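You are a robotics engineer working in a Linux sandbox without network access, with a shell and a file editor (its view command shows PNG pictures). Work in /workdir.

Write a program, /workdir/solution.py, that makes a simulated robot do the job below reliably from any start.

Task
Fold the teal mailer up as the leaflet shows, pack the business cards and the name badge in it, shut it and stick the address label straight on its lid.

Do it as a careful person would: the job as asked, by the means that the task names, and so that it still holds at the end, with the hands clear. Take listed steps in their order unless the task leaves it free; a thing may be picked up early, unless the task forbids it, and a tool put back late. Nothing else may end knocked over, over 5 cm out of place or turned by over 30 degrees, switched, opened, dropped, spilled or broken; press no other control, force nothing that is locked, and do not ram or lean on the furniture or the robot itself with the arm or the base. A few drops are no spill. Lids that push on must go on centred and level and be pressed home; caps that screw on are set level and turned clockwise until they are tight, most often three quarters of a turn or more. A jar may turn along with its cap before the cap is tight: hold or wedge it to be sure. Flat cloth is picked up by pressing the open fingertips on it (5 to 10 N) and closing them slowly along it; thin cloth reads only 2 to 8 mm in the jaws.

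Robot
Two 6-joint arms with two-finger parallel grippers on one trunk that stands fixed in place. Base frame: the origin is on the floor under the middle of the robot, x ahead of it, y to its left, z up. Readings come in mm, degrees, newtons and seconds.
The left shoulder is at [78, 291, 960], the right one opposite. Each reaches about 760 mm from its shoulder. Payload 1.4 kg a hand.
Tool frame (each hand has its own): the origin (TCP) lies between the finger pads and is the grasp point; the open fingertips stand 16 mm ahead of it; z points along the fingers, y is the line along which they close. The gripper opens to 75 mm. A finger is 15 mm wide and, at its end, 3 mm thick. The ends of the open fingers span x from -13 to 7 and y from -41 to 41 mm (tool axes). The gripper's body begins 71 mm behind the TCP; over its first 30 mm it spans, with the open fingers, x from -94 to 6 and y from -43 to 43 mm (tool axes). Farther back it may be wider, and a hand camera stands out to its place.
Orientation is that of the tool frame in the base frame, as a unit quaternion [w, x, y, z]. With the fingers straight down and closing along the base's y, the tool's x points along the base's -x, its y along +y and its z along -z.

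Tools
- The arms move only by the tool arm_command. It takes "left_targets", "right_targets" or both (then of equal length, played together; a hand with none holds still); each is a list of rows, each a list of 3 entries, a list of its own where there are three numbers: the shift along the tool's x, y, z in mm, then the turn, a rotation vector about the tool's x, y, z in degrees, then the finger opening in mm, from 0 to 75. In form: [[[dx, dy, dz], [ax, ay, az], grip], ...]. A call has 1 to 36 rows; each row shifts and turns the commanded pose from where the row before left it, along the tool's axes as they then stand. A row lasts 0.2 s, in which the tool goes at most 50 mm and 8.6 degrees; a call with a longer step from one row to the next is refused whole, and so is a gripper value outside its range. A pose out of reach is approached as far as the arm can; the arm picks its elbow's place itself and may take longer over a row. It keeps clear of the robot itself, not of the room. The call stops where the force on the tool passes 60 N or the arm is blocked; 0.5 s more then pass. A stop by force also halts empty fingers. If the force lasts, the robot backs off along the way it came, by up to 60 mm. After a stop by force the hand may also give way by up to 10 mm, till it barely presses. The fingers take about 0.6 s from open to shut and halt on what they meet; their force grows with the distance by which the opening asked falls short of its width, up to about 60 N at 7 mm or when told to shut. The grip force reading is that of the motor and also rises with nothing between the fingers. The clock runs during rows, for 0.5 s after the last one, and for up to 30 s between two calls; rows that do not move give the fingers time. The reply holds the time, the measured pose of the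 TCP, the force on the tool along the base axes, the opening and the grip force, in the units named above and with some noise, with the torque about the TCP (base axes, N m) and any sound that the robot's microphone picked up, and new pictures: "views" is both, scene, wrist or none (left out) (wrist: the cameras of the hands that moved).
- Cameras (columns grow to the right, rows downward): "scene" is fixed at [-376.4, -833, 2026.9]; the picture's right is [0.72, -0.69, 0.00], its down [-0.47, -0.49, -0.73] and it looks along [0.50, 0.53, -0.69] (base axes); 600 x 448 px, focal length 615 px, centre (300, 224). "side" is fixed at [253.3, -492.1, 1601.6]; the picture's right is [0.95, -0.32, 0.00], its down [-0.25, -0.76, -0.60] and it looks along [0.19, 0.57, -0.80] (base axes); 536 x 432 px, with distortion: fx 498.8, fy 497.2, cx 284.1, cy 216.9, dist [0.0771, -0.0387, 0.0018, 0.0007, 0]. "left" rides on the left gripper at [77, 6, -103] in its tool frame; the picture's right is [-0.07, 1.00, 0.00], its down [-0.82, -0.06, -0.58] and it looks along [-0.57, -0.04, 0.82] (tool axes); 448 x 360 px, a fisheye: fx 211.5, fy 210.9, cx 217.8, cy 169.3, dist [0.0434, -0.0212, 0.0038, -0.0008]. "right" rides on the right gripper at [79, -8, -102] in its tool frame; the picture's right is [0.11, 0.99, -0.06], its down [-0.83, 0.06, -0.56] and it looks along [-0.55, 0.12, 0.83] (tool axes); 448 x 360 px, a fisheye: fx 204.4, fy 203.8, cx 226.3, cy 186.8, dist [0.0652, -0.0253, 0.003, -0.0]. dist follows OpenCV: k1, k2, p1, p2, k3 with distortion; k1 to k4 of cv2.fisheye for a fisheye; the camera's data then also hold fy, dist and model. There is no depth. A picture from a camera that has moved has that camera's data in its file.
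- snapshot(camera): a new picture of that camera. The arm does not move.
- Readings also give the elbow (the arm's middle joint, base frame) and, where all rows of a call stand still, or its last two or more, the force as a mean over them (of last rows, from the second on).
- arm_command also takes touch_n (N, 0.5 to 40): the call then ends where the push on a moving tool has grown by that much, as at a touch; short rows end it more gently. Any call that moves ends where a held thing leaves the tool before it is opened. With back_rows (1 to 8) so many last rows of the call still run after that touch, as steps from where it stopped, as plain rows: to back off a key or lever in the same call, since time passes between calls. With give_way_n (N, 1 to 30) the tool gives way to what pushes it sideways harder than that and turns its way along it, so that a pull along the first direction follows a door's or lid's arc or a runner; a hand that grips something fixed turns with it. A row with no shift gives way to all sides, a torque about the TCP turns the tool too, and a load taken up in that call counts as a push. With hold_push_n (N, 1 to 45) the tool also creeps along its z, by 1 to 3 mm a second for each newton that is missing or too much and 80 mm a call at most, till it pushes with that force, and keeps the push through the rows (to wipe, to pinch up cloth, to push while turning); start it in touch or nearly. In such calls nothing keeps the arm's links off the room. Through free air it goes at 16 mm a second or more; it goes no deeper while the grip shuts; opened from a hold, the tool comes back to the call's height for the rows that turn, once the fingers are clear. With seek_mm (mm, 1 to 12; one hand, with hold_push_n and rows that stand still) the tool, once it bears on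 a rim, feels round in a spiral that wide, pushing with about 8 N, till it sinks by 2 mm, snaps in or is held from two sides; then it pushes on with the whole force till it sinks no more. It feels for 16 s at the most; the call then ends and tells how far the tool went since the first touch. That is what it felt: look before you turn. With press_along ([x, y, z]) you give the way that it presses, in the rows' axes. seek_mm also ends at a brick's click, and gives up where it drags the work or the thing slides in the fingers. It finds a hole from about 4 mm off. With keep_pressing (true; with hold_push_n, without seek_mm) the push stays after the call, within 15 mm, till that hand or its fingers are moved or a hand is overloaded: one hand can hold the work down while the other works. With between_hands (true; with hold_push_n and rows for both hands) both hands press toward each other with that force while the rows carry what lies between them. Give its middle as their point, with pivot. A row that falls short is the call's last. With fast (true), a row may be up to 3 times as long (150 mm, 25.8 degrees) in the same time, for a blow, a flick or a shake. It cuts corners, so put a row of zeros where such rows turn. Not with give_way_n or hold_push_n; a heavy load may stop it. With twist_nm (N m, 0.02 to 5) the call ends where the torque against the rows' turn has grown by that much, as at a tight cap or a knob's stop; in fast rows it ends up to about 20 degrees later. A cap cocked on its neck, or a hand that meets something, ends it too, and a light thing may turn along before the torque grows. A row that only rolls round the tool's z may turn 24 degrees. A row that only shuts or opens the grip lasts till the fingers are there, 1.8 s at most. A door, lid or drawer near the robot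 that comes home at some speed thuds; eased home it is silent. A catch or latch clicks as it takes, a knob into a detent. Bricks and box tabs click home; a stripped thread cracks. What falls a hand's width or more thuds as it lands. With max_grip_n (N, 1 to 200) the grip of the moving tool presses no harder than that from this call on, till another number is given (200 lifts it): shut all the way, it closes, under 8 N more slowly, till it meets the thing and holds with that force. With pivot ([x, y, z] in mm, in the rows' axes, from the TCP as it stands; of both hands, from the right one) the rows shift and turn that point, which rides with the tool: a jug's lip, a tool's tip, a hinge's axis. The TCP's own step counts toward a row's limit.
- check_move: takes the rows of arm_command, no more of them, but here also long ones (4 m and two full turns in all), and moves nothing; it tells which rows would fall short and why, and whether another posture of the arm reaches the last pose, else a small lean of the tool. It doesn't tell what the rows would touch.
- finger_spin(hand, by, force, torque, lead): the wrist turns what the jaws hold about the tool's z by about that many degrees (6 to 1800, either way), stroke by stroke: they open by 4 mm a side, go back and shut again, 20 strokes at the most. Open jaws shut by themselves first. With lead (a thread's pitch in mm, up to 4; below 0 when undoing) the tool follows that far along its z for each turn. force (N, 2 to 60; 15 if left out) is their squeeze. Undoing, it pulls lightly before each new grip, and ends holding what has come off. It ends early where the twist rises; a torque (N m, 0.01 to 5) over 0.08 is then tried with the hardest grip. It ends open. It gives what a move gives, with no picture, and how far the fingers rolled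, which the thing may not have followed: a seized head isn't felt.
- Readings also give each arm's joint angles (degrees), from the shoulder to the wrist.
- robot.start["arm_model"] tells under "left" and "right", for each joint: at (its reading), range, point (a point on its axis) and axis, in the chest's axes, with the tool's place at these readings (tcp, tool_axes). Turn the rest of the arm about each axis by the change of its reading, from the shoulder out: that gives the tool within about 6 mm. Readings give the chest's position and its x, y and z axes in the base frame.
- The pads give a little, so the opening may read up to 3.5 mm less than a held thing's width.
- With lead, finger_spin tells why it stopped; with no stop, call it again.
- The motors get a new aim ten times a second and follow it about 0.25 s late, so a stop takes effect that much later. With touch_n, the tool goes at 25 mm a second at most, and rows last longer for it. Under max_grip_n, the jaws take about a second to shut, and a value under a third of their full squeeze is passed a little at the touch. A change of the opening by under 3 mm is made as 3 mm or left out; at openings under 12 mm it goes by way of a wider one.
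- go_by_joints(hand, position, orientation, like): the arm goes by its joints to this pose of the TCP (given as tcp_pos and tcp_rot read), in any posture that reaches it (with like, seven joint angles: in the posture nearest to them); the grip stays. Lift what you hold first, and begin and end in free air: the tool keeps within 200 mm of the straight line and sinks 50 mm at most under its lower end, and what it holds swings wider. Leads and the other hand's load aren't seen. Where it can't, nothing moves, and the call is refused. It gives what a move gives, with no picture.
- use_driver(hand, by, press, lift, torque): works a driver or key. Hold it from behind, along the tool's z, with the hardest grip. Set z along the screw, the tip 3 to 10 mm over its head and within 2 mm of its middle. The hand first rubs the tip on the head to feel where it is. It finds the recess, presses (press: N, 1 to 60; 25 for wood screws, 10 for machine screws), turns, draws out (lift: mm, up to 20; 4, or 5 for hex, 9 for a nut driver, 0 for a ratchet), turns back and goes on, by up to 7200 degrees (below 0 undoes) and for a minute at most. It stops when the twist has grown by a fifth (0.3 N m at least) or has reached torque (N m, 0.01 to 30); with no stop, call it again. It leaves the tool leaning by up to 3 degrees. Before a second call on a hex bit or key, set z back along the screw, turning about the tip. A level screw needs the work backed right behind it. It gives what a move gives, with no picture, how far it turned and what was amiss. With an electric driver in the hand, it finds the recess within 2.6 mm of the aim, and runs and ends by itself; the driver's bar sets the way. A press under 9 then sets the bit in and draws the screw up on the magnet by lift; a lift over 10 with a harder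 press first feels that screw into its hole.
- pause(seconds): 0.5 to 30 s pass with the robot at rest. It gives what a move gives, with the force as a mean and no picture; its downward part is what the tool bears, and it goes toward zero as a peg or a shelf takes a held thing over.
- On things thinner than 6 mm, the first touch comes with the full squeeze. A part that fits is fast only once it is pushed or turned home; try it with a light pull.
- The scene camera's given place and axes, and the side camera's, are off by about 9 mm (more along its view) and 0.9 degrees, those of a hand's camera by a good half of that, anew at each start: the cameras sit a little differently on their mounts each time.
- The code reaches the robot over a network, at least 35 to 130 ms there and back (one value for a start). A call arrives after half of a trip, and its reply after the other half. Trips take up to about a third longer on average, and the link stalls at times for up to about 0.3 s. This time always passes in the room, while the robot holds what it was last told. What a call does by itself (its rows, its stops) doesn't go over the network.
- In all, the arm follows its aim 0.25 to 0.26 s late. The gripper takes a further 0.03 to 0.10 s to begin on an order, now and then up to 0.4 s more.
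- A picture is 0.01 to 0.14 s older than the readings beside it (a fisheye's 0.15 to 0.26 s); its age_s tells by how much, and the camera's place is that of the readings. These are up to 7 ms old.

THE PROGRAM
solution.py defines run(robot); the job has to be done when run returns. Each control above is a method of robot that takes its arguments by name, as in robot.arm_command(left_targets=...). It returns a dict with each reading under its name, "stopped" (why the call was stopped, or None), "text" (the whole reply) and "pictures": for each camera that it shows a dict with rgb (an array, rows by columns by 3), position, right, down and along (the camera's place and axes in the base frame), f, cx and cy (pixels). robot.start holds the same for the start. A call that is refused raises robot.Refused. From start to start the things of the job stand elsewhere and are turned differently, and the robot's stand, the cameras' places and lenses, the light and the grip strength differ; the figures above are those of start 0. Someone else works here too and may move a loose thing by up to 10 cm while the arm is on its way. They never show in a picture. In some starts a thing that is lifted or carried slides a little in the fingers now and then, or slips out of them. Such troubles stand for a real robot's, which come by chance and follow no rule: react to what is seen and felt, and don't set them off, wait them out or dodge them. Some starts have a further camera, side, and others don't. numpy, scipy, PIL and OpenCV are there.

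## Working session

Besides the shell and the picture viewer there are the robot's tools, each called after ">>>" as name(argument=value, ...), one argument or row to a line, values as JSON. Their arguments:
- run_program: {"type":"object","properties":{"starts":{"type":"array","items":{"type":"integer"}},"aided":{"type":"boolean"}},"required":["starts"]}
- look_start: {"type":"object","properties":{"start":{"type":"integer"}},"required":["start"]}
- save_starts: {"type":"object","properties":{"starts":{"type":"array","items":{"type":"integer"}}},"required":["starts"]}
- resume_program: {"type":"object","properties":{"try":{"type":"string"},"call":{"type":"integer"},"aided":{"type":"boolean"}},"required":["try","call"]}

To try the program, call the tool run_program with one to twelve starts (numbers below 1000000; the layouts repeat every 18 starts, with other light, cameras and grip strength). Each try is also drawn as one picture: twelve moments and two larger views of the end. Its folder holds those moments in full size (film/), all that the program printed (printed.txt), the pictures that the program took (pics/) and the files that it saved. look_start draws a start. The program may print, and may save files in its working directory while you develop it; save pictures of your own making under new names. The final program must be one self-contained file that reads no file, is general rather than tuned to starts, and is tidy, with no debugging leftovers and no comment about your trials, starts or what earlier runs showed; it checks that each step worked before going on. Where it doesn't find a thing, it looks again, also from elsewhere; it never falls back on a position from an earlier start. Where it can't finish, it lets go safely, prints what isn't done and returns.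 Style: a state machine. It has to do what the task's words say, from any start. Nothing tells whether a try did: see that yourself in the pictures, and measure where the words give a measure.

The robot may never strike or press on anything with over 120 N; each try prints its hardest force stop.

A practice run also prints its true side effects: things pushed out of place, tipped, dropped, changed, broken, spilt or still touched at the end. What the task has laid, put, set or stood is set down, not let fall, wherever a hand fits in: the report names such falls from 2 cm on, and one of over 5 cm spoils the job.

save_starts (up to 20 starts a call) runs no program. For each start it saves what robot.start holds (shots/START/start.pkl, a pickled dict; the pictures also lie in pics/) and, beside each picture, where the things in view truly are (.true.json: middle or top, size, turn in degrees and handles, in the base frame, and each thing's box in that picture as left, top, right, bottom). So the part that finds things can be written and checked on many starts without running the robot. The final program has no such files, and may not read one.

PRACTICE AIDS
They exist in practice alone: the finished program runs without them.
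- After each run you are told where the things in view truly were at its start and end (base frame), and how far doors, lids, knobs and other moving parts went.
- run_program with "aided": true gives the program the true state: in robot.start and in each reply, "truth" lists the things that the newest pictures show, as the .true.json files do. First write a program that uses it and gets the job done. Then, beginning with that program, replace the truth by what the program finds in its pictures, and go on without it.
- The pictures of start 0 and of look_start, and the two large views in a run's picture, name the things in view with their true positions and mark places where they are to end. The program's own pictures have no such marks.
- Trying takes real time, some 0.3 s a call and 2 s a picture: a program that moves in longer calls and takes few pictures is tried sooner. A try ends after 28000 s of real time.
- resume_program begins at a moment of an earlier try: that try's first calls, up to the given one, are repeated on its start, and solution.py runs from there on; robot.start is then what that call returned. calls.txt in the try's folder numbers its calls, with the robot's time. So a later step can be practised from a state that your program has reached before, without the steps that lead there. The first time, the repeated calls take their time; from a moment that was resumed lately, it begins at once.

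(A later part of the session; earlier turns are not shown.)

View /workdir/runs/154_start720001/film.png

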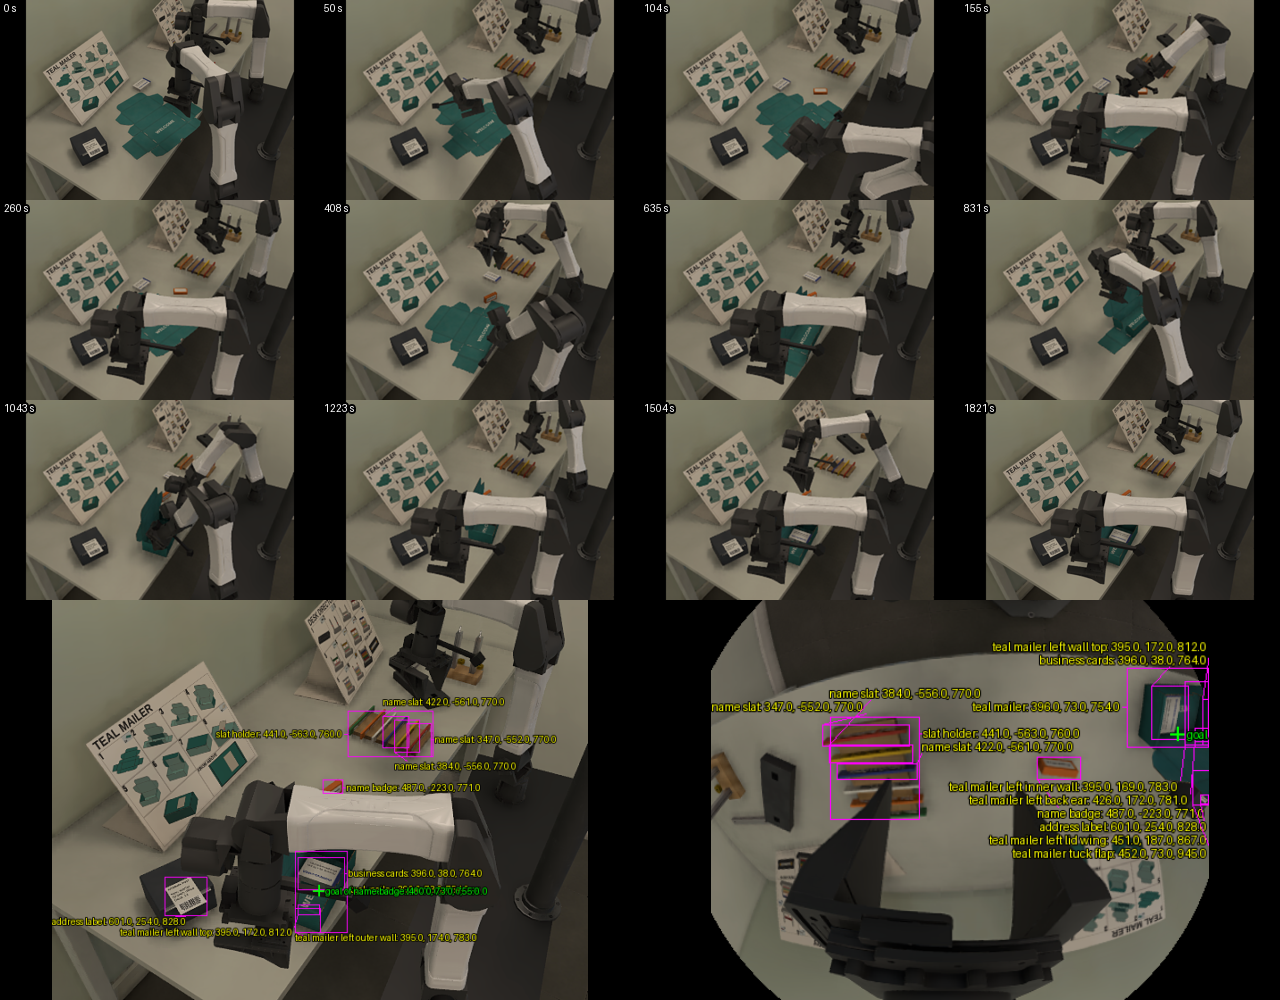

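View /workdir/runs/154_start720013/film.png

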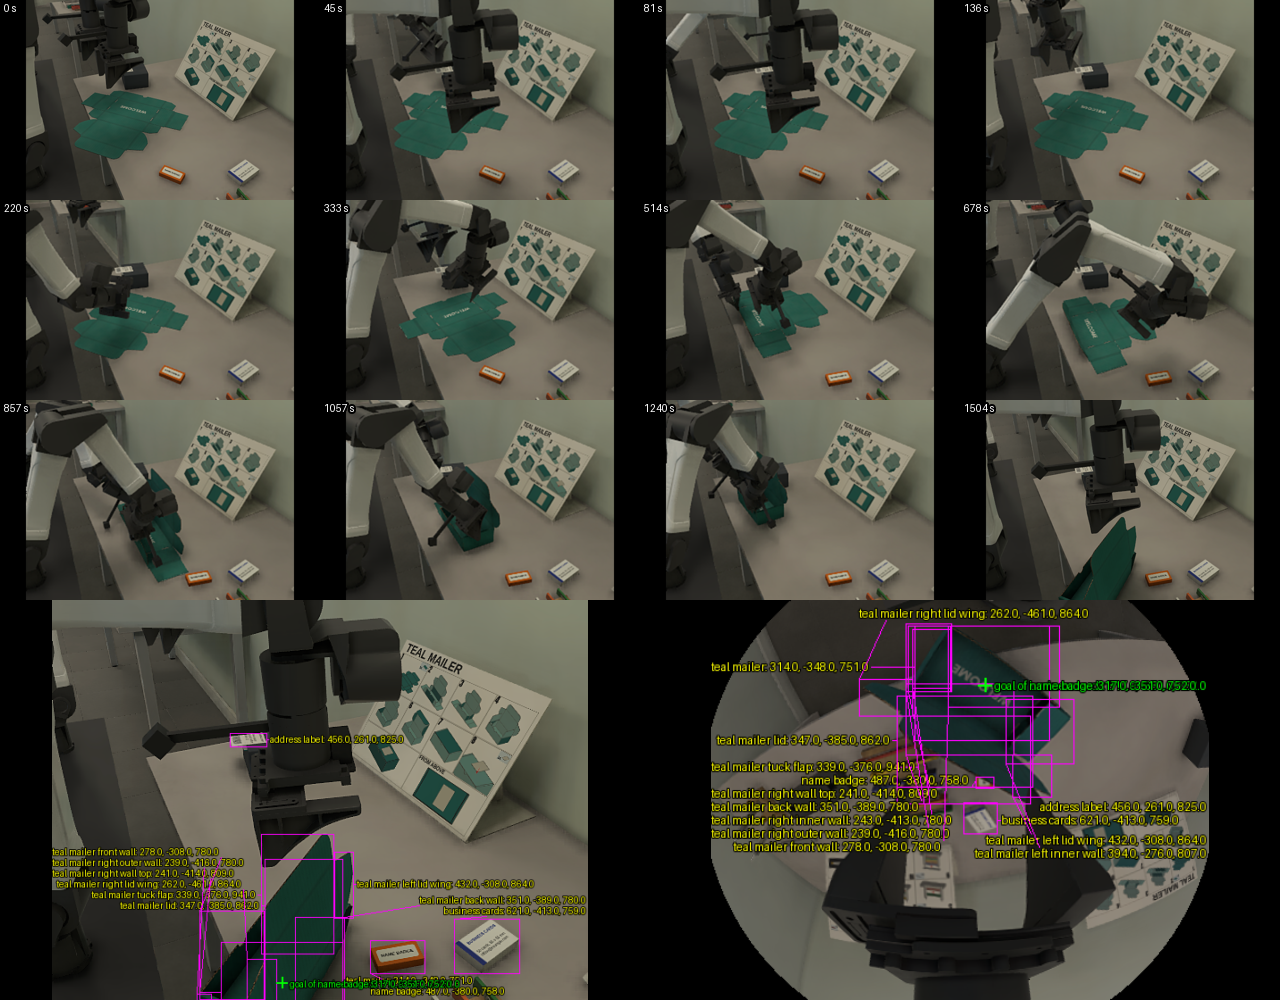

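```bash
cd /workdir && wc -l s/[0-9]*.py && cat s/80_job.py | sed -n 1,420p
```

```text
   150 s/10_head.py
   119 s/20_arm.py
   131 s/30_mailer.py
   308 s/40_vision.py
   110 s/42_things.py
    57 s/45_calib.py
    58 s/50_bench.py
    41 s/52_map.py
   356 s/60_motion.py
   193 s/65_eyes.py
   309 s/70_moves.py
    89 s/72_handling.py
   107 s/74_worker.py
   114 s/76_shove.py
   536 s/80_job.py
  2678 total
# ---------------------------------------------------------------------------- the state machine

SITES = np.array(list(itertools.product(np.arange(335, 486, 15.0), np.arange(-240, 241, 24.0), np.arange(-114, -65, 8.0))))
OVERHANG = 21           # of the front wall over the bench's edge, for the first fold
LABEL_SEATS = shift(20, 0, WALL + CARD) @ turn(Z, np.array([90, -90]))
LABEL_SAG = 6           # degrees by which it hangs from the jaws
CLEARING_TILTS, PACKING_TILTS, OVER_WALL = (20, 30, 10, 0, 38, -10, 45), (36, 32, 40), 68
HOLDING_GRIP = {CARDS: 10, BADGE: 4}       # newtons
FLAP_ROOM = 5           # the least gap between the front wall and an item
UNBEARABLE = 90         # the strain at which a script is not played
STATES = ('survey', 'lay_out_blank', 'fold_front', 'fold_back', 'fold_ears', 'fold_sides', 'pack', 'settle_items',
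          'fold_wings', 'fold_flap', 'shut', 'press_lid', 'take_label', 'stick_label', 'press_label', 'inspect')
PATIENCE = dict.fromkeys(STATES, 14) | {'lay_out_blank': 30, 'pack': 20, 'press_lid': 4}       # visits that a state may have


def cheapest(options):
    return min(options, key=lambda option: option[0])


class Job:
    """Each state is a method that does a part of the job, or sees it done, and names the next state."""

    def __init__(self, robot):
        self.bench = Bench()
        self.hands = Hands(robot, self.bench)
        self.eyes, self.worker = Eyes(self.hands), Worker(self.hands)
        self.slider = Slider(self.worker)
        self.state, self.visits = 'survey', Counter()
        self.setbacks = 0               # since the last recovery
        self.shortfalls = 0             # of the arms, since the mailer was last moved
        self.peaks, self.locked = {}, set()
        self.label_grip = self.label_home = None

    @property
    def mailer(self):
        return self.bench.mailer

    def run(self):
        while self.state != 'done':
            self.visits[self.state] += 1
            if self.visits[self.state] > PATIENCE[self.state] or self.setbacks > 3:
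                self.give_up()
                return
            self.advance()

    def advance(self):
        try:
            if self.setbacks:
                self.recover()
            self.state = getattr(self, self.state)()
        except Setback as setback:
            print(f'{self.state}: {setback}')
            self.setbacks += 1

    def recover(self):
        """Frees the hands after a setback and looks at the mailer anew."""
        self.free_hands()
        if self.mailer:
            self.eyes.watch(PANEL)
        if self.hands[RIGHT].load:
            self.lay_aside(self.swept_by(self.mailer.pose[None]))
        self.setbacks = 0

    def give_up(self):
        print('Not done:', ', '.join(STATES[STATES.index(self.state):]).replace('_', ' '))
        for step in (self.recover, self.return_label, lambda: self.hands.park(LEFT), lambda: self.hands.park(RIGHT)):
            try:
                step()
            except Setback as setback:
                print(f'letting go: {setback}')

    def free_hands(self):
        if self.hands[RIGHT].has_lost_item():
            item, self.hands[RIGHT].load = self.hands[RIGHT].held(), None
            self.eyes.note(item._replace(pose=shift(*place(item.pose)[:2], self.bench.height + item.size[Z])))
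        for hand in sorted(HANDS, key=lambda hand: -place(self.hands[hand].pose)[Z]):
            if self.hands[hand].load is None:
                self.worker.withdraw(hand)
                self.hands[hand].squeeze = FULL_GRIP
            if self.hands[hand].adrift:
                self.shortfalls += 1
                self.hands.realign(hand)

    # ---- choosing where to work

    def loose_items(self):
        return [self.bench.things[name] for name in ITEMS if name not in self.bench.packed]

    def site_costs(self, sites):
        """How poor these places are for the mailer as it is, whatever is to be done there."""
        points = carry(sites, self.mailer.moved(np.eye(4)).edges()[0][::5])
        gaps = self.bench.distance(points, self.bench.movable).min(1)
        crowding = sum(distance_to_block(points, *item.block()).min(1) < 15 for item in self.loose_items())
        return 3 * np.maximum(15 - gaps, 0) + 8 * crowding

    def lanes(self, sites):
        """The room that the mailer at these places leaves the right arm on its way out to the loose items."""
        points = carry(sites, self.mailer.moved(np.eye(4)).edges()[0][::10])[..., :2]
        way = np.vstack([np.linspace(place(item.pose), SHOULDER[RIGHT], 10)[:4, :2] for item in self.loose_items()])
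        return np.min([norm(points - point, axis=-1).min(-1) for point in way], 0)

    def best_site(self, scripts, sites, fits_here, leans=LEANS):
        """The best pose for the mailer (None: where it is) and the best of the scripts to play there."""
        x, y = place(sites)[:, X], place(sites)[:, Y]
        costs = self.site_costs(sites)
        liking = 0.06 * np.abs(x - 395) + 0.025 * np.abs(y) + 0.12 * np.abs(yaw_of(sites) + 90 - 0.6 * atan(y, x))
        order = np.argsort(costs + liking)
        costs += (30 if 20 < self.mailer['back'] < 50 else 10) + 0.5 * liking
        options = []
        for rank, script in enumerate(scripts if fits_here else []):
            options.append((self.worker.judge_at_mailer(script, self.mailer.pose, leans)[0] + 2 * rank + 15 * self.shortfalls, None, rank))
        for few in [order[:90:2]] + np.array_split(order, len(order) // 90 + 1):
            for rank, script in enumerate(scripts):
                totals = costs[few] + self.worker.judge_at_mailer(script, sites[few], leans)[0] + 2 * rank
                options.append((totals.min(), sites[few[totals.argmin()]], rank))
            total, site, choice = cheapest(options)
            if total < costs.min() + 15:
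                break
        if site is not None:
            self.shortfalls = 0
        LOG('site', choice, site is not None and (place(site), yaw_of(site)), total, [int(o[0]) for o in options if o[1] is None], len(options))
        return site, choice

    def bring_mailer(self, scripts, leans=LEANS, overhang=-10, lane=0):
        """Takes the mailer to where one of the scripts can be played, and tells which."""
        def jutting(poses):
            return -self.bench.inset(carry(poses, [(x, -HALF_DEPTH, 0) for x in (-HALF_WIDTH, HALF_WIDTH)])).min(-1)

        sites = shift(SITES[:, 0], SITES[:, 1], place(self.mailer.pose)[Z]) @ turn(Z, SITES[:, 2])
        sites, fits_here = sites[jutting(sites) < overhang], jutting(self.mailer.pose) < overhang + 10
        if lane:
            lanes = self.lanes(sites)
            lane = min(lane, np.percentile(lanes, 70))
            sites, fits_here = sites[lanes >= lane], fits_here and self.lanes(self.mailer.pose) > lane - 25
        site, choice = self.best_site(scripts, sites, fits_here, leans)
        if site is not None:
            self.carry_mailer(site)
        return choice

    def work_on_mailer(self, scripts, later=(), leans=LEANS):
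        return self.perform(scripts[self.bring_mailer([script + list(later) for script in scripts], leans)], later, leans=leans)

    def perform(self, script, later=(), path=None, leans=LEANS):
        """Makes room for a script and for the mailer's path, and plays the script; gives the hands' leans."""
        frame = self.mailer.pose
        strain, leans = self.worker.judge_at_mailer(script + list(later), frame, leans)
        LOG('strain', strain)
        if strain > UNBEARABLE:
            raise Setback('there is no room for the next move')
        sweeps = self.worker.sweeps(script, frame, leans)
        self.make_room(np.vstack(list(sweeps.values()) + ([] if path is None else [self.swept_by(path)])))
        for hand in sweeps:
            self.hands.make_way(hand, frame @ key_ways(script, hand)[0] @ turn(Y, leans[hand]))
        LOG('leans', leans)
        self.worker.play(script, frame, leans)
        return leans

    def swept_by(self, path):
        points = carry(path, self.mailer.moved(np.eye(4)).edges()[0][::4]).reshape(-1, 3)
        return np.c_[points, np.full(len(points), 4)]

    def easiest(self, scripts, leans=LEANS):
        return min(scripts, key=lambda script: self.worker.judge_at_mailer(script, self.mailer.pose, leans)[0])

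    def carry_mailer(self, site):
        here = self.mailer.pose
        script = self.easiest([carry_script(hand, self.mailer, inv(here) @ site) for hand in HANDS])
        self.perform(script, path=blend(here, site, np.linspace(0, 1, 8)))
        self.bench.mailer = self.mailer.moved(site)
        self.eyes.watch()

    def make_room(self, spheres):
        """Sets aside the items that lie in the way of these spheres (x, y, z, radius)."""
        for name in [item.name for item in self.loose_items() if item.name in self.bench.movable]:
            if (distance_to_block(spheres[:, :3], *self.bench.things[name].block()) - spheres[:, 3]).min() < 10:
                self.bench.vain_tries[name] += 1
                self.set_aside(name, spheres)
                self.bench.vain_tries[name] = 0

    # ---- handling the items

    def is_inside(self, item):
        return len(self.locked) == 2 and (np.abs(place(inv(self.mailer.pose) @ item.pose)[:2]) < (HALF_WIDTH, HALF_DEPTH)).all()

    def find_loose(self, name):
        """Looks for an item. One that proves to lie in the box is noted as packed, and None is given."""
        self.hands.park(LEFT)
        item = self.eyes.find(name, RIGHT)
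        if not self.is_inside(item):
            return item
        self.bench.packed[name] = self.bench.things.pop(name)._replace(pose=inv(self.mailer.pose) @ item.pose)
        return None

    def grip_costs(self, item, poses, tilts):
        """The grips (half turn, tilt) with these tilts, and how hard each is with the item at each of these poses."""
        grips = list(itertools.product((0, 180), tilts))
        ignoring = (item.name, MAILER) if self.mailer['front'] < 20 else (item.name,)
        return grips, np.array([tilts.index(tilt) + self.worker.judge(pick_script(RIGHT, item, on_item(item, half_turn, tilt)), poses, ignoring)[0]
                                for half_turn, tilt in grips])

    def pick_up(self, item, tilts):
        """Picks an item up, if a grip with one of these tilts is in reach; tells whether one was."""
        grips, costs = self.grip_costs(item, item.pose, tilts)
        half_turn, tilt = grips[costs.argmin()]
        LOG('easiest', half_turn, tilt, costs.min())
        if costs.min() > 20:
            return False
        arm, (hover, lower) = self.hands[RIGHT], pick_script(RIGHT, item, on_item(item, half_turn, tilt))
        self.worker.play([hover], item.pose)
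        if not self.eyes.still_there(item.name, RIGHT):
            raise Setback(f'the {item.name} moved')
        self.worker.play([lower], item.pose)
        self.hands.grasp(RIGHT, item.size[Y], HOLDING_GRIP[item.name])
        arm.load = item._replace(pose=inv(on_item(item, 0, tilt)))
        del self.bench.things[item.name]
        self.hands.follow(RIGHT, [Way(shift(0, 0, 45) @ arm.aim.pose, arm.aim.grip)])
        return True

    def put_down(self, seat, depth):
        arm = self.hands[RIGHT]
        *lower, leave = put_script(RIGHT, arm.aim.grip, inv(arm.load.pose), depth)
        self.worker.play(lower, seat)
        self.eyes.note(arm.load._replace(pose=seat))
        arm.load = None
        self.worker.play([leave], seat)
        arm.squeeze = FULL_GRIP

    def best_rake(self, item):
        """The cost, script and frame of the best way to draw an item to where it can be gripped."""
        headings = np.arange(0, 360, 10.0)
        frames, options = rake_frames(item, headings), []
        for length in (50, 100):
            paths = shift(*(-np.linspace(0.4 * length, length + 15, 5)[:, None] * frames[:, None, :3, 0]).T) @ item.pose
            outline = np.vstack([item._replace(pose=np.eye(4)).corners()[1::2], np.zeros(3)])
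            points = carry(paths, outline)
            room = np.minimum(self.bench.distance(points, (item.name,)), self.bench.inset(points) - 15).min((0, 2))
            ends = shift(*-length * frames[:, :3, 0].T) @ item.pose
            costs = (3 * np.maximum(8 - room, 0) + 0.4 * np.minimum(self.grip_costs(item, ends, CLEARING_TILTS)[1].min(0), 60)
                     + 0.1 * np.maximum(norm((place(ends) - SHOULDER[RIGHT])[:, :2], axis=1) - 480, 0) + 3 * np.abs(sin(2 * headings)))
            for tilt, roll in itertools.product(range(0, 61, 5), (0, 90, -90, 180)):
                script = rake_script(RIGHT, length, tilt, roll)
                totals = costs + self.worker.judge(script, frames, (item.name,))[0] + abs(tilt - 10) / 8
                options.append((totals.min(), script, frames[totals.argmin()]))
        return cheapest(options)

    def set_aside(self, name, spheres):
        """Lays an item where it is easy to pick up and clear of these spheres."""
        for _ in range(5):
            item = self.find_loose(name)
            if item is None:
                return
            if self.pick_up(item, CLEARING_TILTS):
                self.lay_aside(spheres)
                return
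            neighbours = [other.name for other in self.loose_items() if other.name != name and apart(other.pose, item.pose)[0] < 200]
            cost, script, frame = self.best_rake(item)
            LOG('rake', cost, place(item.pose), yaw_of(frame), place(script[1].ways[-1].pose)[X])
            if cost > 25 and neighbours and self.pick_up(self.eyes.find(neighbours[0], RIGHT), CLEARING_TILTS):
                self.lay_aside(np.vstack([spheres, np.r_[place(item.pose), 150]]))
            elif cost < 90:
                self.worker.play(script, frame)
                self.eyes.note(item._replace(pose=shift(*place(self.hands[RIGHT].pose - frame)[:2], 0) @ item.pose))
            else:
                break
        raise Setback(f'the {name} cannot be picked up')

    def lay_aside(self, spheres):
        item = self.hands[RIGHT].load
        spots = level_points(np.arange(260, 640, 15.0), np.arange(-620, 60, 15.0), self.bench.height + item.size[Z]).reshape(-1, 3)
        out = (spots - SHOULDER[RIGHT]) * [1, 1, 0]
        seats = shift(*spots.T) @ turn(Z, atan(out[:, Y], out[:, X]))
        corners = carry(seats, item._replace(pose=np.eye(4)).corners()[1::2])
        low = spheres[spheres[:, Z] - spheres[:, 3] < self.bench.height + 40]
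        room = np.min([self.bench.distance(corners).min(1), self.bench.distance(spots) - 25, self.bench.inset(corners).min(1) + 15,
                       [(distance_to_block(low[:, :3], seat, item.size / 2) - low[:, 3]).min() for seat in seats]], 0)
        costs = (0.03 * np.maximum(55 - room, 0) ** 2 + 0.04 * np.abs(norm(out, axis=1) - 430) + 0.04 * np.abs(spots[:, Y] + 440)
                 + self.worker.judge(put_script(RIGHT, item.size[Y], inv(item.pose), 35), seats, ())[0])
        LOG('aside', item.name, spots[costs.argmin()], costs.min(), room[costs.argmin()])
        self.put_down(seats[costs.argmin()], 35)

    def lay_strains(self, grip, sites):
        """How hard it is to lay the label with this grip, from the front and from the back."""
        return self.worker.judge(sum(lay_script(LEFT, *grip), []), sites[..., None, :, :] @ LABEL_SEATS, (MAILER,))[0]

    def return_label(self):
        if self.hands[LEFT].load:
            self.worker.play(sum(lay_script(LEFT, *self.label_grip), []), self.label_home)
            self.hands[LEFT].load = None

    def lock_side(self, hand, leans):
        """Levers on a rolled side wall till its tabs click, and lets it go."""
        arm, clicks = self.hands[hand], self.hands.clicks
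        for _ in range(4):
            self.worker.play([squeeze_step(hand, min(arm.width + 3.5, 20))], self.mailer.pose, leans)
            if arm.width < 6.8:
                break
        for step in lever_steps(hand):
            home = self.hands.clicks >= clicks + 2
            self.worker.play([step], self.mailer.pose, leans)
            if home or apart(arm.pose, arm.aim.pose)[0] > 90:
                break
        self.hands.wait(6)
        slid = place(arm.pose - self.mailer.pose @ astride_side(hand, 98, 29, 0))
        self.bench.mailer = self.mailer.moved(shift(*slid[:2], 0) @ self.mailer.pose)
        self.hands.let_go(hand, 18)
        self.worker.play(leave_side(hand, arm.width), self.mailer.pose, leans)

    def press_on_lid(self, spots, push):
        self.perform(self.easiest([press_script(hand, spots, push) for hand in (RIGHT, LEFT)]))

    def next_peak(self, crease, usual, wanted, most):
        """How far to overbend a crease: as usual at first, then by what the last bend fell short."""
        if crease in self.peaks and self.mailer[crease] > wanted - 30:
            usual = max(usual, self.peaks[crease] + (wanted - self.mailer[crease]) / SPRING)
        self.peaks[crease] = min(usual, most)
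        return self.peaks[crease]

    # ---- the states

    def survey(self):
        self.eyes.survey()
        return 'lay_out_blank'

    def lay_out_blank(self):
        """Slides the blank till its front wall juts out over the bench's edge, and makes the first fold."""
        def overhangs(poses):
            return -self.bench.inset(carry(poses, [(x, -HALF_DEPTH - WALL, 0) for x in (-50, 50)]))

        if self.mailer['front'] > 50:
            return 'fold_front'
        facing_edge = turn(Z, yaw_of(self.bench.corner) - 90)
        sites = shift(400, np.arange(-260, 261, 10.0), place(self.mailer.pose)[Z]) @ facing_edge
        sites = sites @ shift(0, overhangs(sites).mean(1) - OVERHANG, 0)
        scripts = [first_fold_script(hand, self.mailer, tilt) for tilt in (30, 26, 22, 19) for hand in HANDS]
        here = overhangs(self.mailer.pose)
        ready = here.min() > 14 or (self.mailer['front'] > 30 and abs(wrap(yaw_of(self.mailer.pose) + 90)) < 40)
        site, choice = self.best_site(scripts, sites, ready, SLIGHT_LEANS)
        if site is None:
            self.perform(scripts[choice], leans=SLIGHT_LEANS)
            self.eyes.watch(['front'])
        else:
            short = max(OVERHANG - here.min(), 0) * (apart(site, self.mailer.pose)[0] < 30 and here.min() > 0)
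            path = self.slider.path(site @ shift(0, -short, 0))
            self.make_room(self.swept_by(path) + [0, 0, 0, 10])
            self.slider.slide(path)
            self.eyes.watch()
        return 'lay_out_blank'

    def fold_front(self):
        if self.mailer['front'] > 84 or self.peaks.get('front') == 165:
            return 'fold_back'
        peak = self.next_peak('front', 149, 89, 165)
        self.work_on_mailer([front_script(hand, self.mailer, peak) for hand in HANDS])
        self.eyes.watch(['front'])
        return 'fold_front'

    def fold_back(self):
        if self.mailer['back'] > 85.5 or (self.mailer['back'] > 75 and self.peaks.get('back') == 165):
            return 'fold_ears'
        if self.mailer['back'] < 28:
            scripts = [lift_lid_script(hand, self.mailer) for hand in (RIGHT, LEFT)]
            sequels = [back_script(hand, self.mailer.folded({'back': 40}), 151) for hand in (RIGHT, LEFT)]
            choice = self.bring_mailer([script + sequel for script, sequel in zip(scripts, sequels)], SLIGHT_LEANS)
            self.perform(scripts[choice], leans=SLIGHT_LEANS)
        else:
            peak = self.next_peak('back', 151, 89, 165)
            self.work_on_mailer([back_script(hand, self.mailer, peak) for hand in (RIGHT, LEFT)])
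        self.eyes.watch(['back', 'lid', 'front'])
        return 'fold_back'

    def fold_ears(self):
        for hand in HANDS:
            peaks = {end: self.next_peak(f'{hand} {end} ear', usual, 93, 162) for end, usual in (('back', 154), ('front', 144))
                     if hand not in self.locked and self.mailer[f'{hand} {end} ear'] < 84}
            if peaks:
                self.work_on_mailer([ears_script(hand, self.mailer, peaks)])
                self.eyes.watch([f'{hand} back ear', f'{hand} front ear'])
                return 'fold_ears'
        self.eyes.fixed.update(name for name in PANEL if name.endswith('ear'))
        return 'fold_sides'

    def fold_sides(self):
        if not self.locked and self.mailer['back'] < 83.5 and self.visits['fold_sides'] % 2:
            self.work_on_mailer([back_script(hand, self.mailer) for hand in (RIGHT, LEFT)])
            self.eyes.watch(['back'])
            return 'fold_sides'
        for hand in (RIGHT, LEFT):
            if hand not in self.locked:
                clicks = self.hands.clicks
                script = straddle_side(hand) if self.mailer[f'{hand} outer'] > 73 else side_script(hand, self.mailer)
                self.lock_side(hand, self.work_on_mailer([script], lever_steps(hand)[:3], SLIGHT_LEANS))
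                self.eyes.watch([f'{hand} {part}' for part in ('outer', 'top', 'inner')])
                if self.hands.clicks > clicks and self.mailer[f'{hand} outer'] > 73:
                    self.locked.add(hand)
                    self.eyes.fixed.update(locked_side(hand))
                    self.bench.mailer = self.mailer.folded(locked_side(hand))
                return 'fold_sides'
        return 'pack'

    def pack(self):
        if not self.loose_items():
            return 'settle_items'
        item = self.loose_items()[0]
        seat, room = seat_in_mailer(item), 15 * self.visits['pack']
        tilts = tuple(tilt + np.clip(0.6 * self.mailer['lid'] - 2, 0, 6) for tilt in PACKING_TILTS)      # clear of a lid that leans
        if not self.is_inside(item):
            script = put_script(RIGHT, item.size[Y], on_item(item, 0, tilts[0]), OVER_WALL, seat)
            self.bring_mailer([script], NO_LEAN, lane=60 + room)
        item = self.find_loose(item.name)
        if item and self.pick_up(item, tilts):
            self.eyes.watch()
            self.hands.park(LEFT)
            self.put_down(self.mailer.pose @ seat, OVER_WALL)
            self.eyes.watch()
        elif item:
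            self.set_aside(item.name, self.swept_by(self.mailer.pose[None]) + [0, 0, 0, room])
        return 'pack'

    def settle_items(self):
        """Slides an item that lies where the flap comes down to the back, and has it looked at anew."""
```

```bash
cd /workdir && head -5 runs/154_start720001/calls.txt | cut -c1-250; ls runs/154_start720001/pics | head -8; cat s/dev.py
```

```text
1 2.5 s arm_command
2 6.0 s arm_command
3 8.0 s arm_command
4 8.2 s snapshot
5 10.8 s arm_command
000_left.json
000_left.png
000_right.json
000_right.png
000_scene.json
000_scene.png
000_side.json
000_side.png


# ---- DEV
import pickle, time, traceback, zlib, base64, io, builtins
np.set_printoptions(precision=1, suppress=True, linewidth=200)
def print(*a, end='\n'): open('out.txt', 'a').write(' '.join(('%.1f' % x if isinstance(x, (float, np.floating)) else str(x)) for x in a) + end)
def LOG(*a): print('   ', *[{k[0]: int(v) for k, v in x.items()} if isinstance(x, dict) else x for x in a])
SHORT = lambda n: ''.join(w[0] for w in n.split()) if ' ' in n else n[:2].replace('li', 'LID')
TN = {'front': 'front wall', 'back': 'back wall', 'lid': 'lid', 'flap': 'tuck flap'}
for _s in HANDS: TN.update({f'{_s} {a}': f'{_s} {b}' for a, b in (('front ear',) * 2, ('back ear',) * 2, ('wing', 'lid wing'), ('outer', 'outer wall'), ('top', 'wall top'), ('inner', 'inner wall'))})
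TN = {k: 'teal mailer ' + v for k, v in TN.items()}; TN['floor'] = 'teal mailer'
TC = {'floor': (0, 0), 'lid': (0, 166.7), 'flap': (0, 246.5), 'back': (0, 83.9), 'front': (0, -83.9)}
for _s in HANDS: TC.update({f'{_s} {n}': (SIDE[_s] * x, y) for n, (x, y) in {'wing': (114.2, 168.2), 'back ear': (122.6, 82.4), 'front ear': (122.6, -82.4), 'outer': (129.8, 0), 'top': (161.2, 0), 'inner': (192, 0)}.items()})
def true_mailer(T, fresh, old=None):
    ang = np.array([T[TN[n]].get('now', 0) if TN[n] in fresh or (old is None and TN[n] in T) else (0 if old is None else old[n]) for n in PANEL], float)
    m = Mailer(np.eye(4), ang); N = [n for n in PANEL if TN[n] in fresh and all(TN[PANELS[k].name] in fresh for k in hangs_on(PANEL[n]))]
    f = T['teal mailer']
    for n in PANEL:
        kids = [k for k in PANEL if k != n and MOVED_BY[PANEL[k], PANEL[n]] and TN[k] in fresh]
        if kids and TN[n] not in fresh and 'teal mailer' in fresh:
            p = m.moved(shift(*f['centre']) @ turn(Z, f['yaw']))
            ang[PANEL[n]] = min(range(0, 120, 2), key=lambda a: sum(norm(place(p.folded({n: a}).frames[PANEL[k]] @ shift(*TC[k], 0)) - T[TN[k]]['centre']) for k in kids))
    if len(N) < 4: return Mailer(shift(*f['centre']) @ turn(Z, f['yaw']), ang)
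    A = np.array([place(m.frames[PANEL[n]] @ shift(*TC[n], 0)) for n in N]); B = np.array([T[TN[n]]['centre'] for n in N])
    R = turn(Z, np.degrees(np.angle((((B - B.mean(0))[:, :2] @ [1, 1j]) * ((A - A.mean(0))[:, :2] @ [1, 1j]).conj()).sum())))
    return Mailer(shift(*B.mean(0)) @ R @ shift(*-A.mean(0)), ang)
def brief(m, g=None): return '%d,%d,%d/%.0f ' % (*place(m.pose).round(), yaw_of(m.pose)) + ' '.join('%s=%.0f' % (SHORT(n), m[n]) for n in PANEL if (abs(m[n]) > 2.5 if g is None else abs(m[n] - g.get(n, 0)) > 3.5 and not g.update({n: m[n]})))
class Tap:
    def __init__(s, r): s.r = r; s.start = r.start; s.Refused = r.Refused; s.n = 0; s.t = 0; s.log = []; s.T = {}; s.age = {}; s.states = []; s.tracks = []; s.note('start', {}, r.start)
    def note(s, name, k, r):
        for t in r.get('truth', []):
            o = s.T.get(t['name'])
            if o and 'mailer' not in t['name'] and 'slat' not in t['name'] and t['name'] not in JOB.bench.packed and JOB.hands[RIGHT].load is None and norm(np.subtract(o['centre'], t['centre'])[:2]) > 8: print('   ~#%d' % s.n, t['name'], np.int32(t['centre']), int(t.get('yaw', 0)), t.get('tilt'))
            s.T[t['name']] = t; s.age[t['name']] = s.n
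        s.t = r['time_s'] if 'time_s' in r else s.t
        j = globals().get('JOB')
        s.log.append((s.n, name, k, {a: ({c: {u: v for u, v in p.items() if u != 'rgb'} for c, p in b.items()} if a == 'pictures' else b) for a, b in r.items() if a != 'text'},
                      j and {h: (j.hands[h].command, j.hands[h].wanted, j.hands[h].aim.pose, j.hands[h].aim.force, j.hands[h].errors) for h in HANDS}))
        ex = [f'{a}: {r[a]}'.split('; the comm')[0].replace('stopped: stopped in', 'stop')[:110] for a in r if (a not in s.start or a == 'stopped') and not a.startswith(('stopped ', 'stops ')) and r[a] is not None and not any(w in a for w in ('allow', 'mean', 'truth', 'taken'))]
        if ex: print('   !#%d' % s.n, *ex)
    def fresh(s, n): return {k for k, a in s.age.items() if a >= n}
    def __getattr__(s, name):
        def call(**k):
            if name == 'arm_command' and globals().get('FILM'): k['views'] = 'scene'
            r = getattr(s.r, name)(**k); s.n += 1; s.note(name, k, r); return r
        return call
class _P(pickle.Pickler):
    def persistent_id(s, o):
        if isinstance(o, Tap): return 'TAP'
        if isinstance(o, type) and globals().get(o.__name__) is o and o.__name__ != 'Counter': return o.__name__
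class _U(pickle.Unpickler):
    def persistent_load(s, n): return globals()[n]
def dump_job(j):
    d = j.bench.distances; j.bench.distances = None; f = io.BytesIO(); _P(f).dump(j); j.bench.distances = d; return zlib.compress(f.getvalue())
def load_job(b):
    j = _U(io.BytesIO(zlib.decompress(b))).load(); j.bench.set_clutter(j.bench.clutter)
    f = Job(type('R', (), {'start': dict(TAP.start, pictures={h: dict(rgb=np.random.rand(30, 30, 3), f=1, fy=1, cx=1, cy=1, dist=[0], position=[0, 0, 0], along=[0, 0, 1], right=[1, 0, 0]) for h in HANDS})}))
    for get in (lambda j: j, lambda j: j.bench, lambda j: j.hands, lambda j: j.eyes, lambda j: j.worker, lambda j: j.hands[LEFT], lambda j: j.hands[RIGHT]):
        for k, v in vars(get(f)).items(): vars(get(j)).setdefault(k, v)
    return j
def save(): pickle.dump(TAP.log, open('log.pkl', 'wb')); pickle.dump((TAP.states, TAP.tracks), open('states.pkl', 'wb'))
def hook(cls, name):
    def deco(f): old = getattr(cls, name); setattr(cls, name, lambda s, *a, **k: f(old, s, *a, **k))
    return deco
@hook(Job, 'advance')
def _(old, s):
    TAP.states.append((TAP.t, TAP.n, s.state, dump_job(s))); print('#%d t%.0f' % (TAP.n, TAP.t), s.state)
    save()
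    if s.state == STOP or len(TAP.states) > LIMIT: raise SystemExit
    old(s)
@hook(Hands, 'look')
def _(old, s, hand): v = old(s, hand); v.n = TAP.n; return v
@hook(Eyes, 'survey')
def _(old, s):
    old(s); s.G = s.bench.mailer.pose @ inv(true_mailer(TAP.T, TAP.fresh(0)).pose) if TAP.T else None
    LOG('M', brief(s.bench.mailer), 'edge', place(s.bench.corner), yaw_of(s.bench.corner))
@hook(Eyes, 'track')
def _(old, s, views, unsure):
    g = s.bench.mailer; t = None
    if TAP.T and s.G is not None: t = true_mailer(TAP.T, TAP.fresh(min(v.n for v in views)), g); t = t.moved(s.G @ t.pose); LOG('T', brief(t, SHOWN))
    TAP.tracks.append(([v.n for v in views], list(unsure), (g.pose, g.angles), t and (t.pose, t.angles), JOB.state))
    if USE_TRUTH: return 0, t.moved(shift(0, 0, s.bench.height + 1.1 - t.pose[2, 3]) @ t.pose)
    e, m = old(s, views, unsure)
    if t is None: LOG('M', brief(m, SHOWN), *['?%.2f' % e] * int(e > 0.04))
    else:
        d = np.r_[place(m.pose - t.pose)[:2], wrap(yaw_of(m.pose) - yaw_of(t.pose))]; bad = ['%s=%d' % (SHORT(n), m[n]) for n in PANEL if abs(m[n] - t[n]) > (5 if n in unsure or n in ('front', 'back', 'lid') else 16) and 'top' not in n and 'inner' not in n]
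        if bad or norm(d[:2]) > 3.5 or abs(d[2]) > 1.2 or e > 0.04: LOG('M', d, '?%.2f' % e, *bad)
    return e, m
@hook(Worker, 'play')
def _(old, s, script, frame, leans=None):
    on = VERBOSE and (VERBOSE == 1 or JOB.state in VERBOSE)
    if on and CHUNK and (not CHUNK_IF or eval(CHUNK_IF)): script = [st._replace(ways=st.ways[k:k + CHUNK], routed=st.routed and k == 0, **({} if k + CHUNK >= len(st.ways) else dict(width=None, rest=0, folds={}))) for st in script for k in range(0, len(st.ways), CHUNK)]
    acc = []
    for st in script:
        try: old(s, [st._replace(rest=0)], frame, leans); acc += s.stations; s.stations = acc
        finally:
            a = s.hands[st.hand]; o = ''
            if on:
                n = TAP.n + 1
                for c in CAMS: TAP.snapshot(camera={'own': st.hand, 'other': OTHER[st.hand]}.get(c, c))
                if TAP.T:
                    f = TAP.T['teal mailer']
                    o = 'M%d,%d/%d/%d ' % (*carry(inv(s.bench.mailer.pose) @ JOB.eyes.G, [f['centre']])[0, :2].round(), round(wrap(f['yaw'] + yaw_of(JOB.eyes.G) - yaw_of(s.bench.mailer.pose))), f['tilt']) + ' '.join('%s=%.0f' % (SHORT(k), TAP.T[TN[k]]['now']) for k in PANEL if k != 'floor' and TN[k] in TAP.fresh(n) and abs(TAP.T[TN[k]]['now'] - s.bench.mailer[k]) > 3)
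                print('     .%d' % TAP.n, st.hand[0], 'e%d,%d,%d' % tuple((place(a.pose - a.aim.pose) @ frame[:3, :3]).round()), 'w%.1f' % a.width, 'F%.1f,%.1f,%.1f' % tuple(a.aim.force @ frame[:3, :3]) * bool(st.steer), o)
        if st.rest: s.hands.wait(st.rest)
SHOWN = {}; CHUNK = 0; CHUNK_IF = ''; CAMS = ('scene',)
RESUME = []; PATCH = ''; STOP = None; LIMIT = 999; USE_TRUTH = False; VERBOSE = 0
def run(robot):
    global TAP, JOB
    TAP = Tap(robot); t0 = time.time()
    try:
        if RESUME:
            TAP.t, TAP.n, _, b = min(RESUME, key=lambda r: abs(r[0] - robot.start['time_s'])); JOB = load_job(b); JOB.visits.clear(); exec(PATCH, globals())
        else: JOB = Job(TAP)
        JOB.run()
    except SystemExit: pass
    except Exception: print('\n'.join(l for l in traceback.format_exc(-3).split('\n') if '^^' not in l and '~~' not in l))
    print('#%d t%.0f real %.0f cpu %.0f MB %d' % (TAP.n, TAP.t, time.time() - t0, time.process_time(), __import__('resource').getrusage(0).ru_maxrss / 1024))
    save()
```

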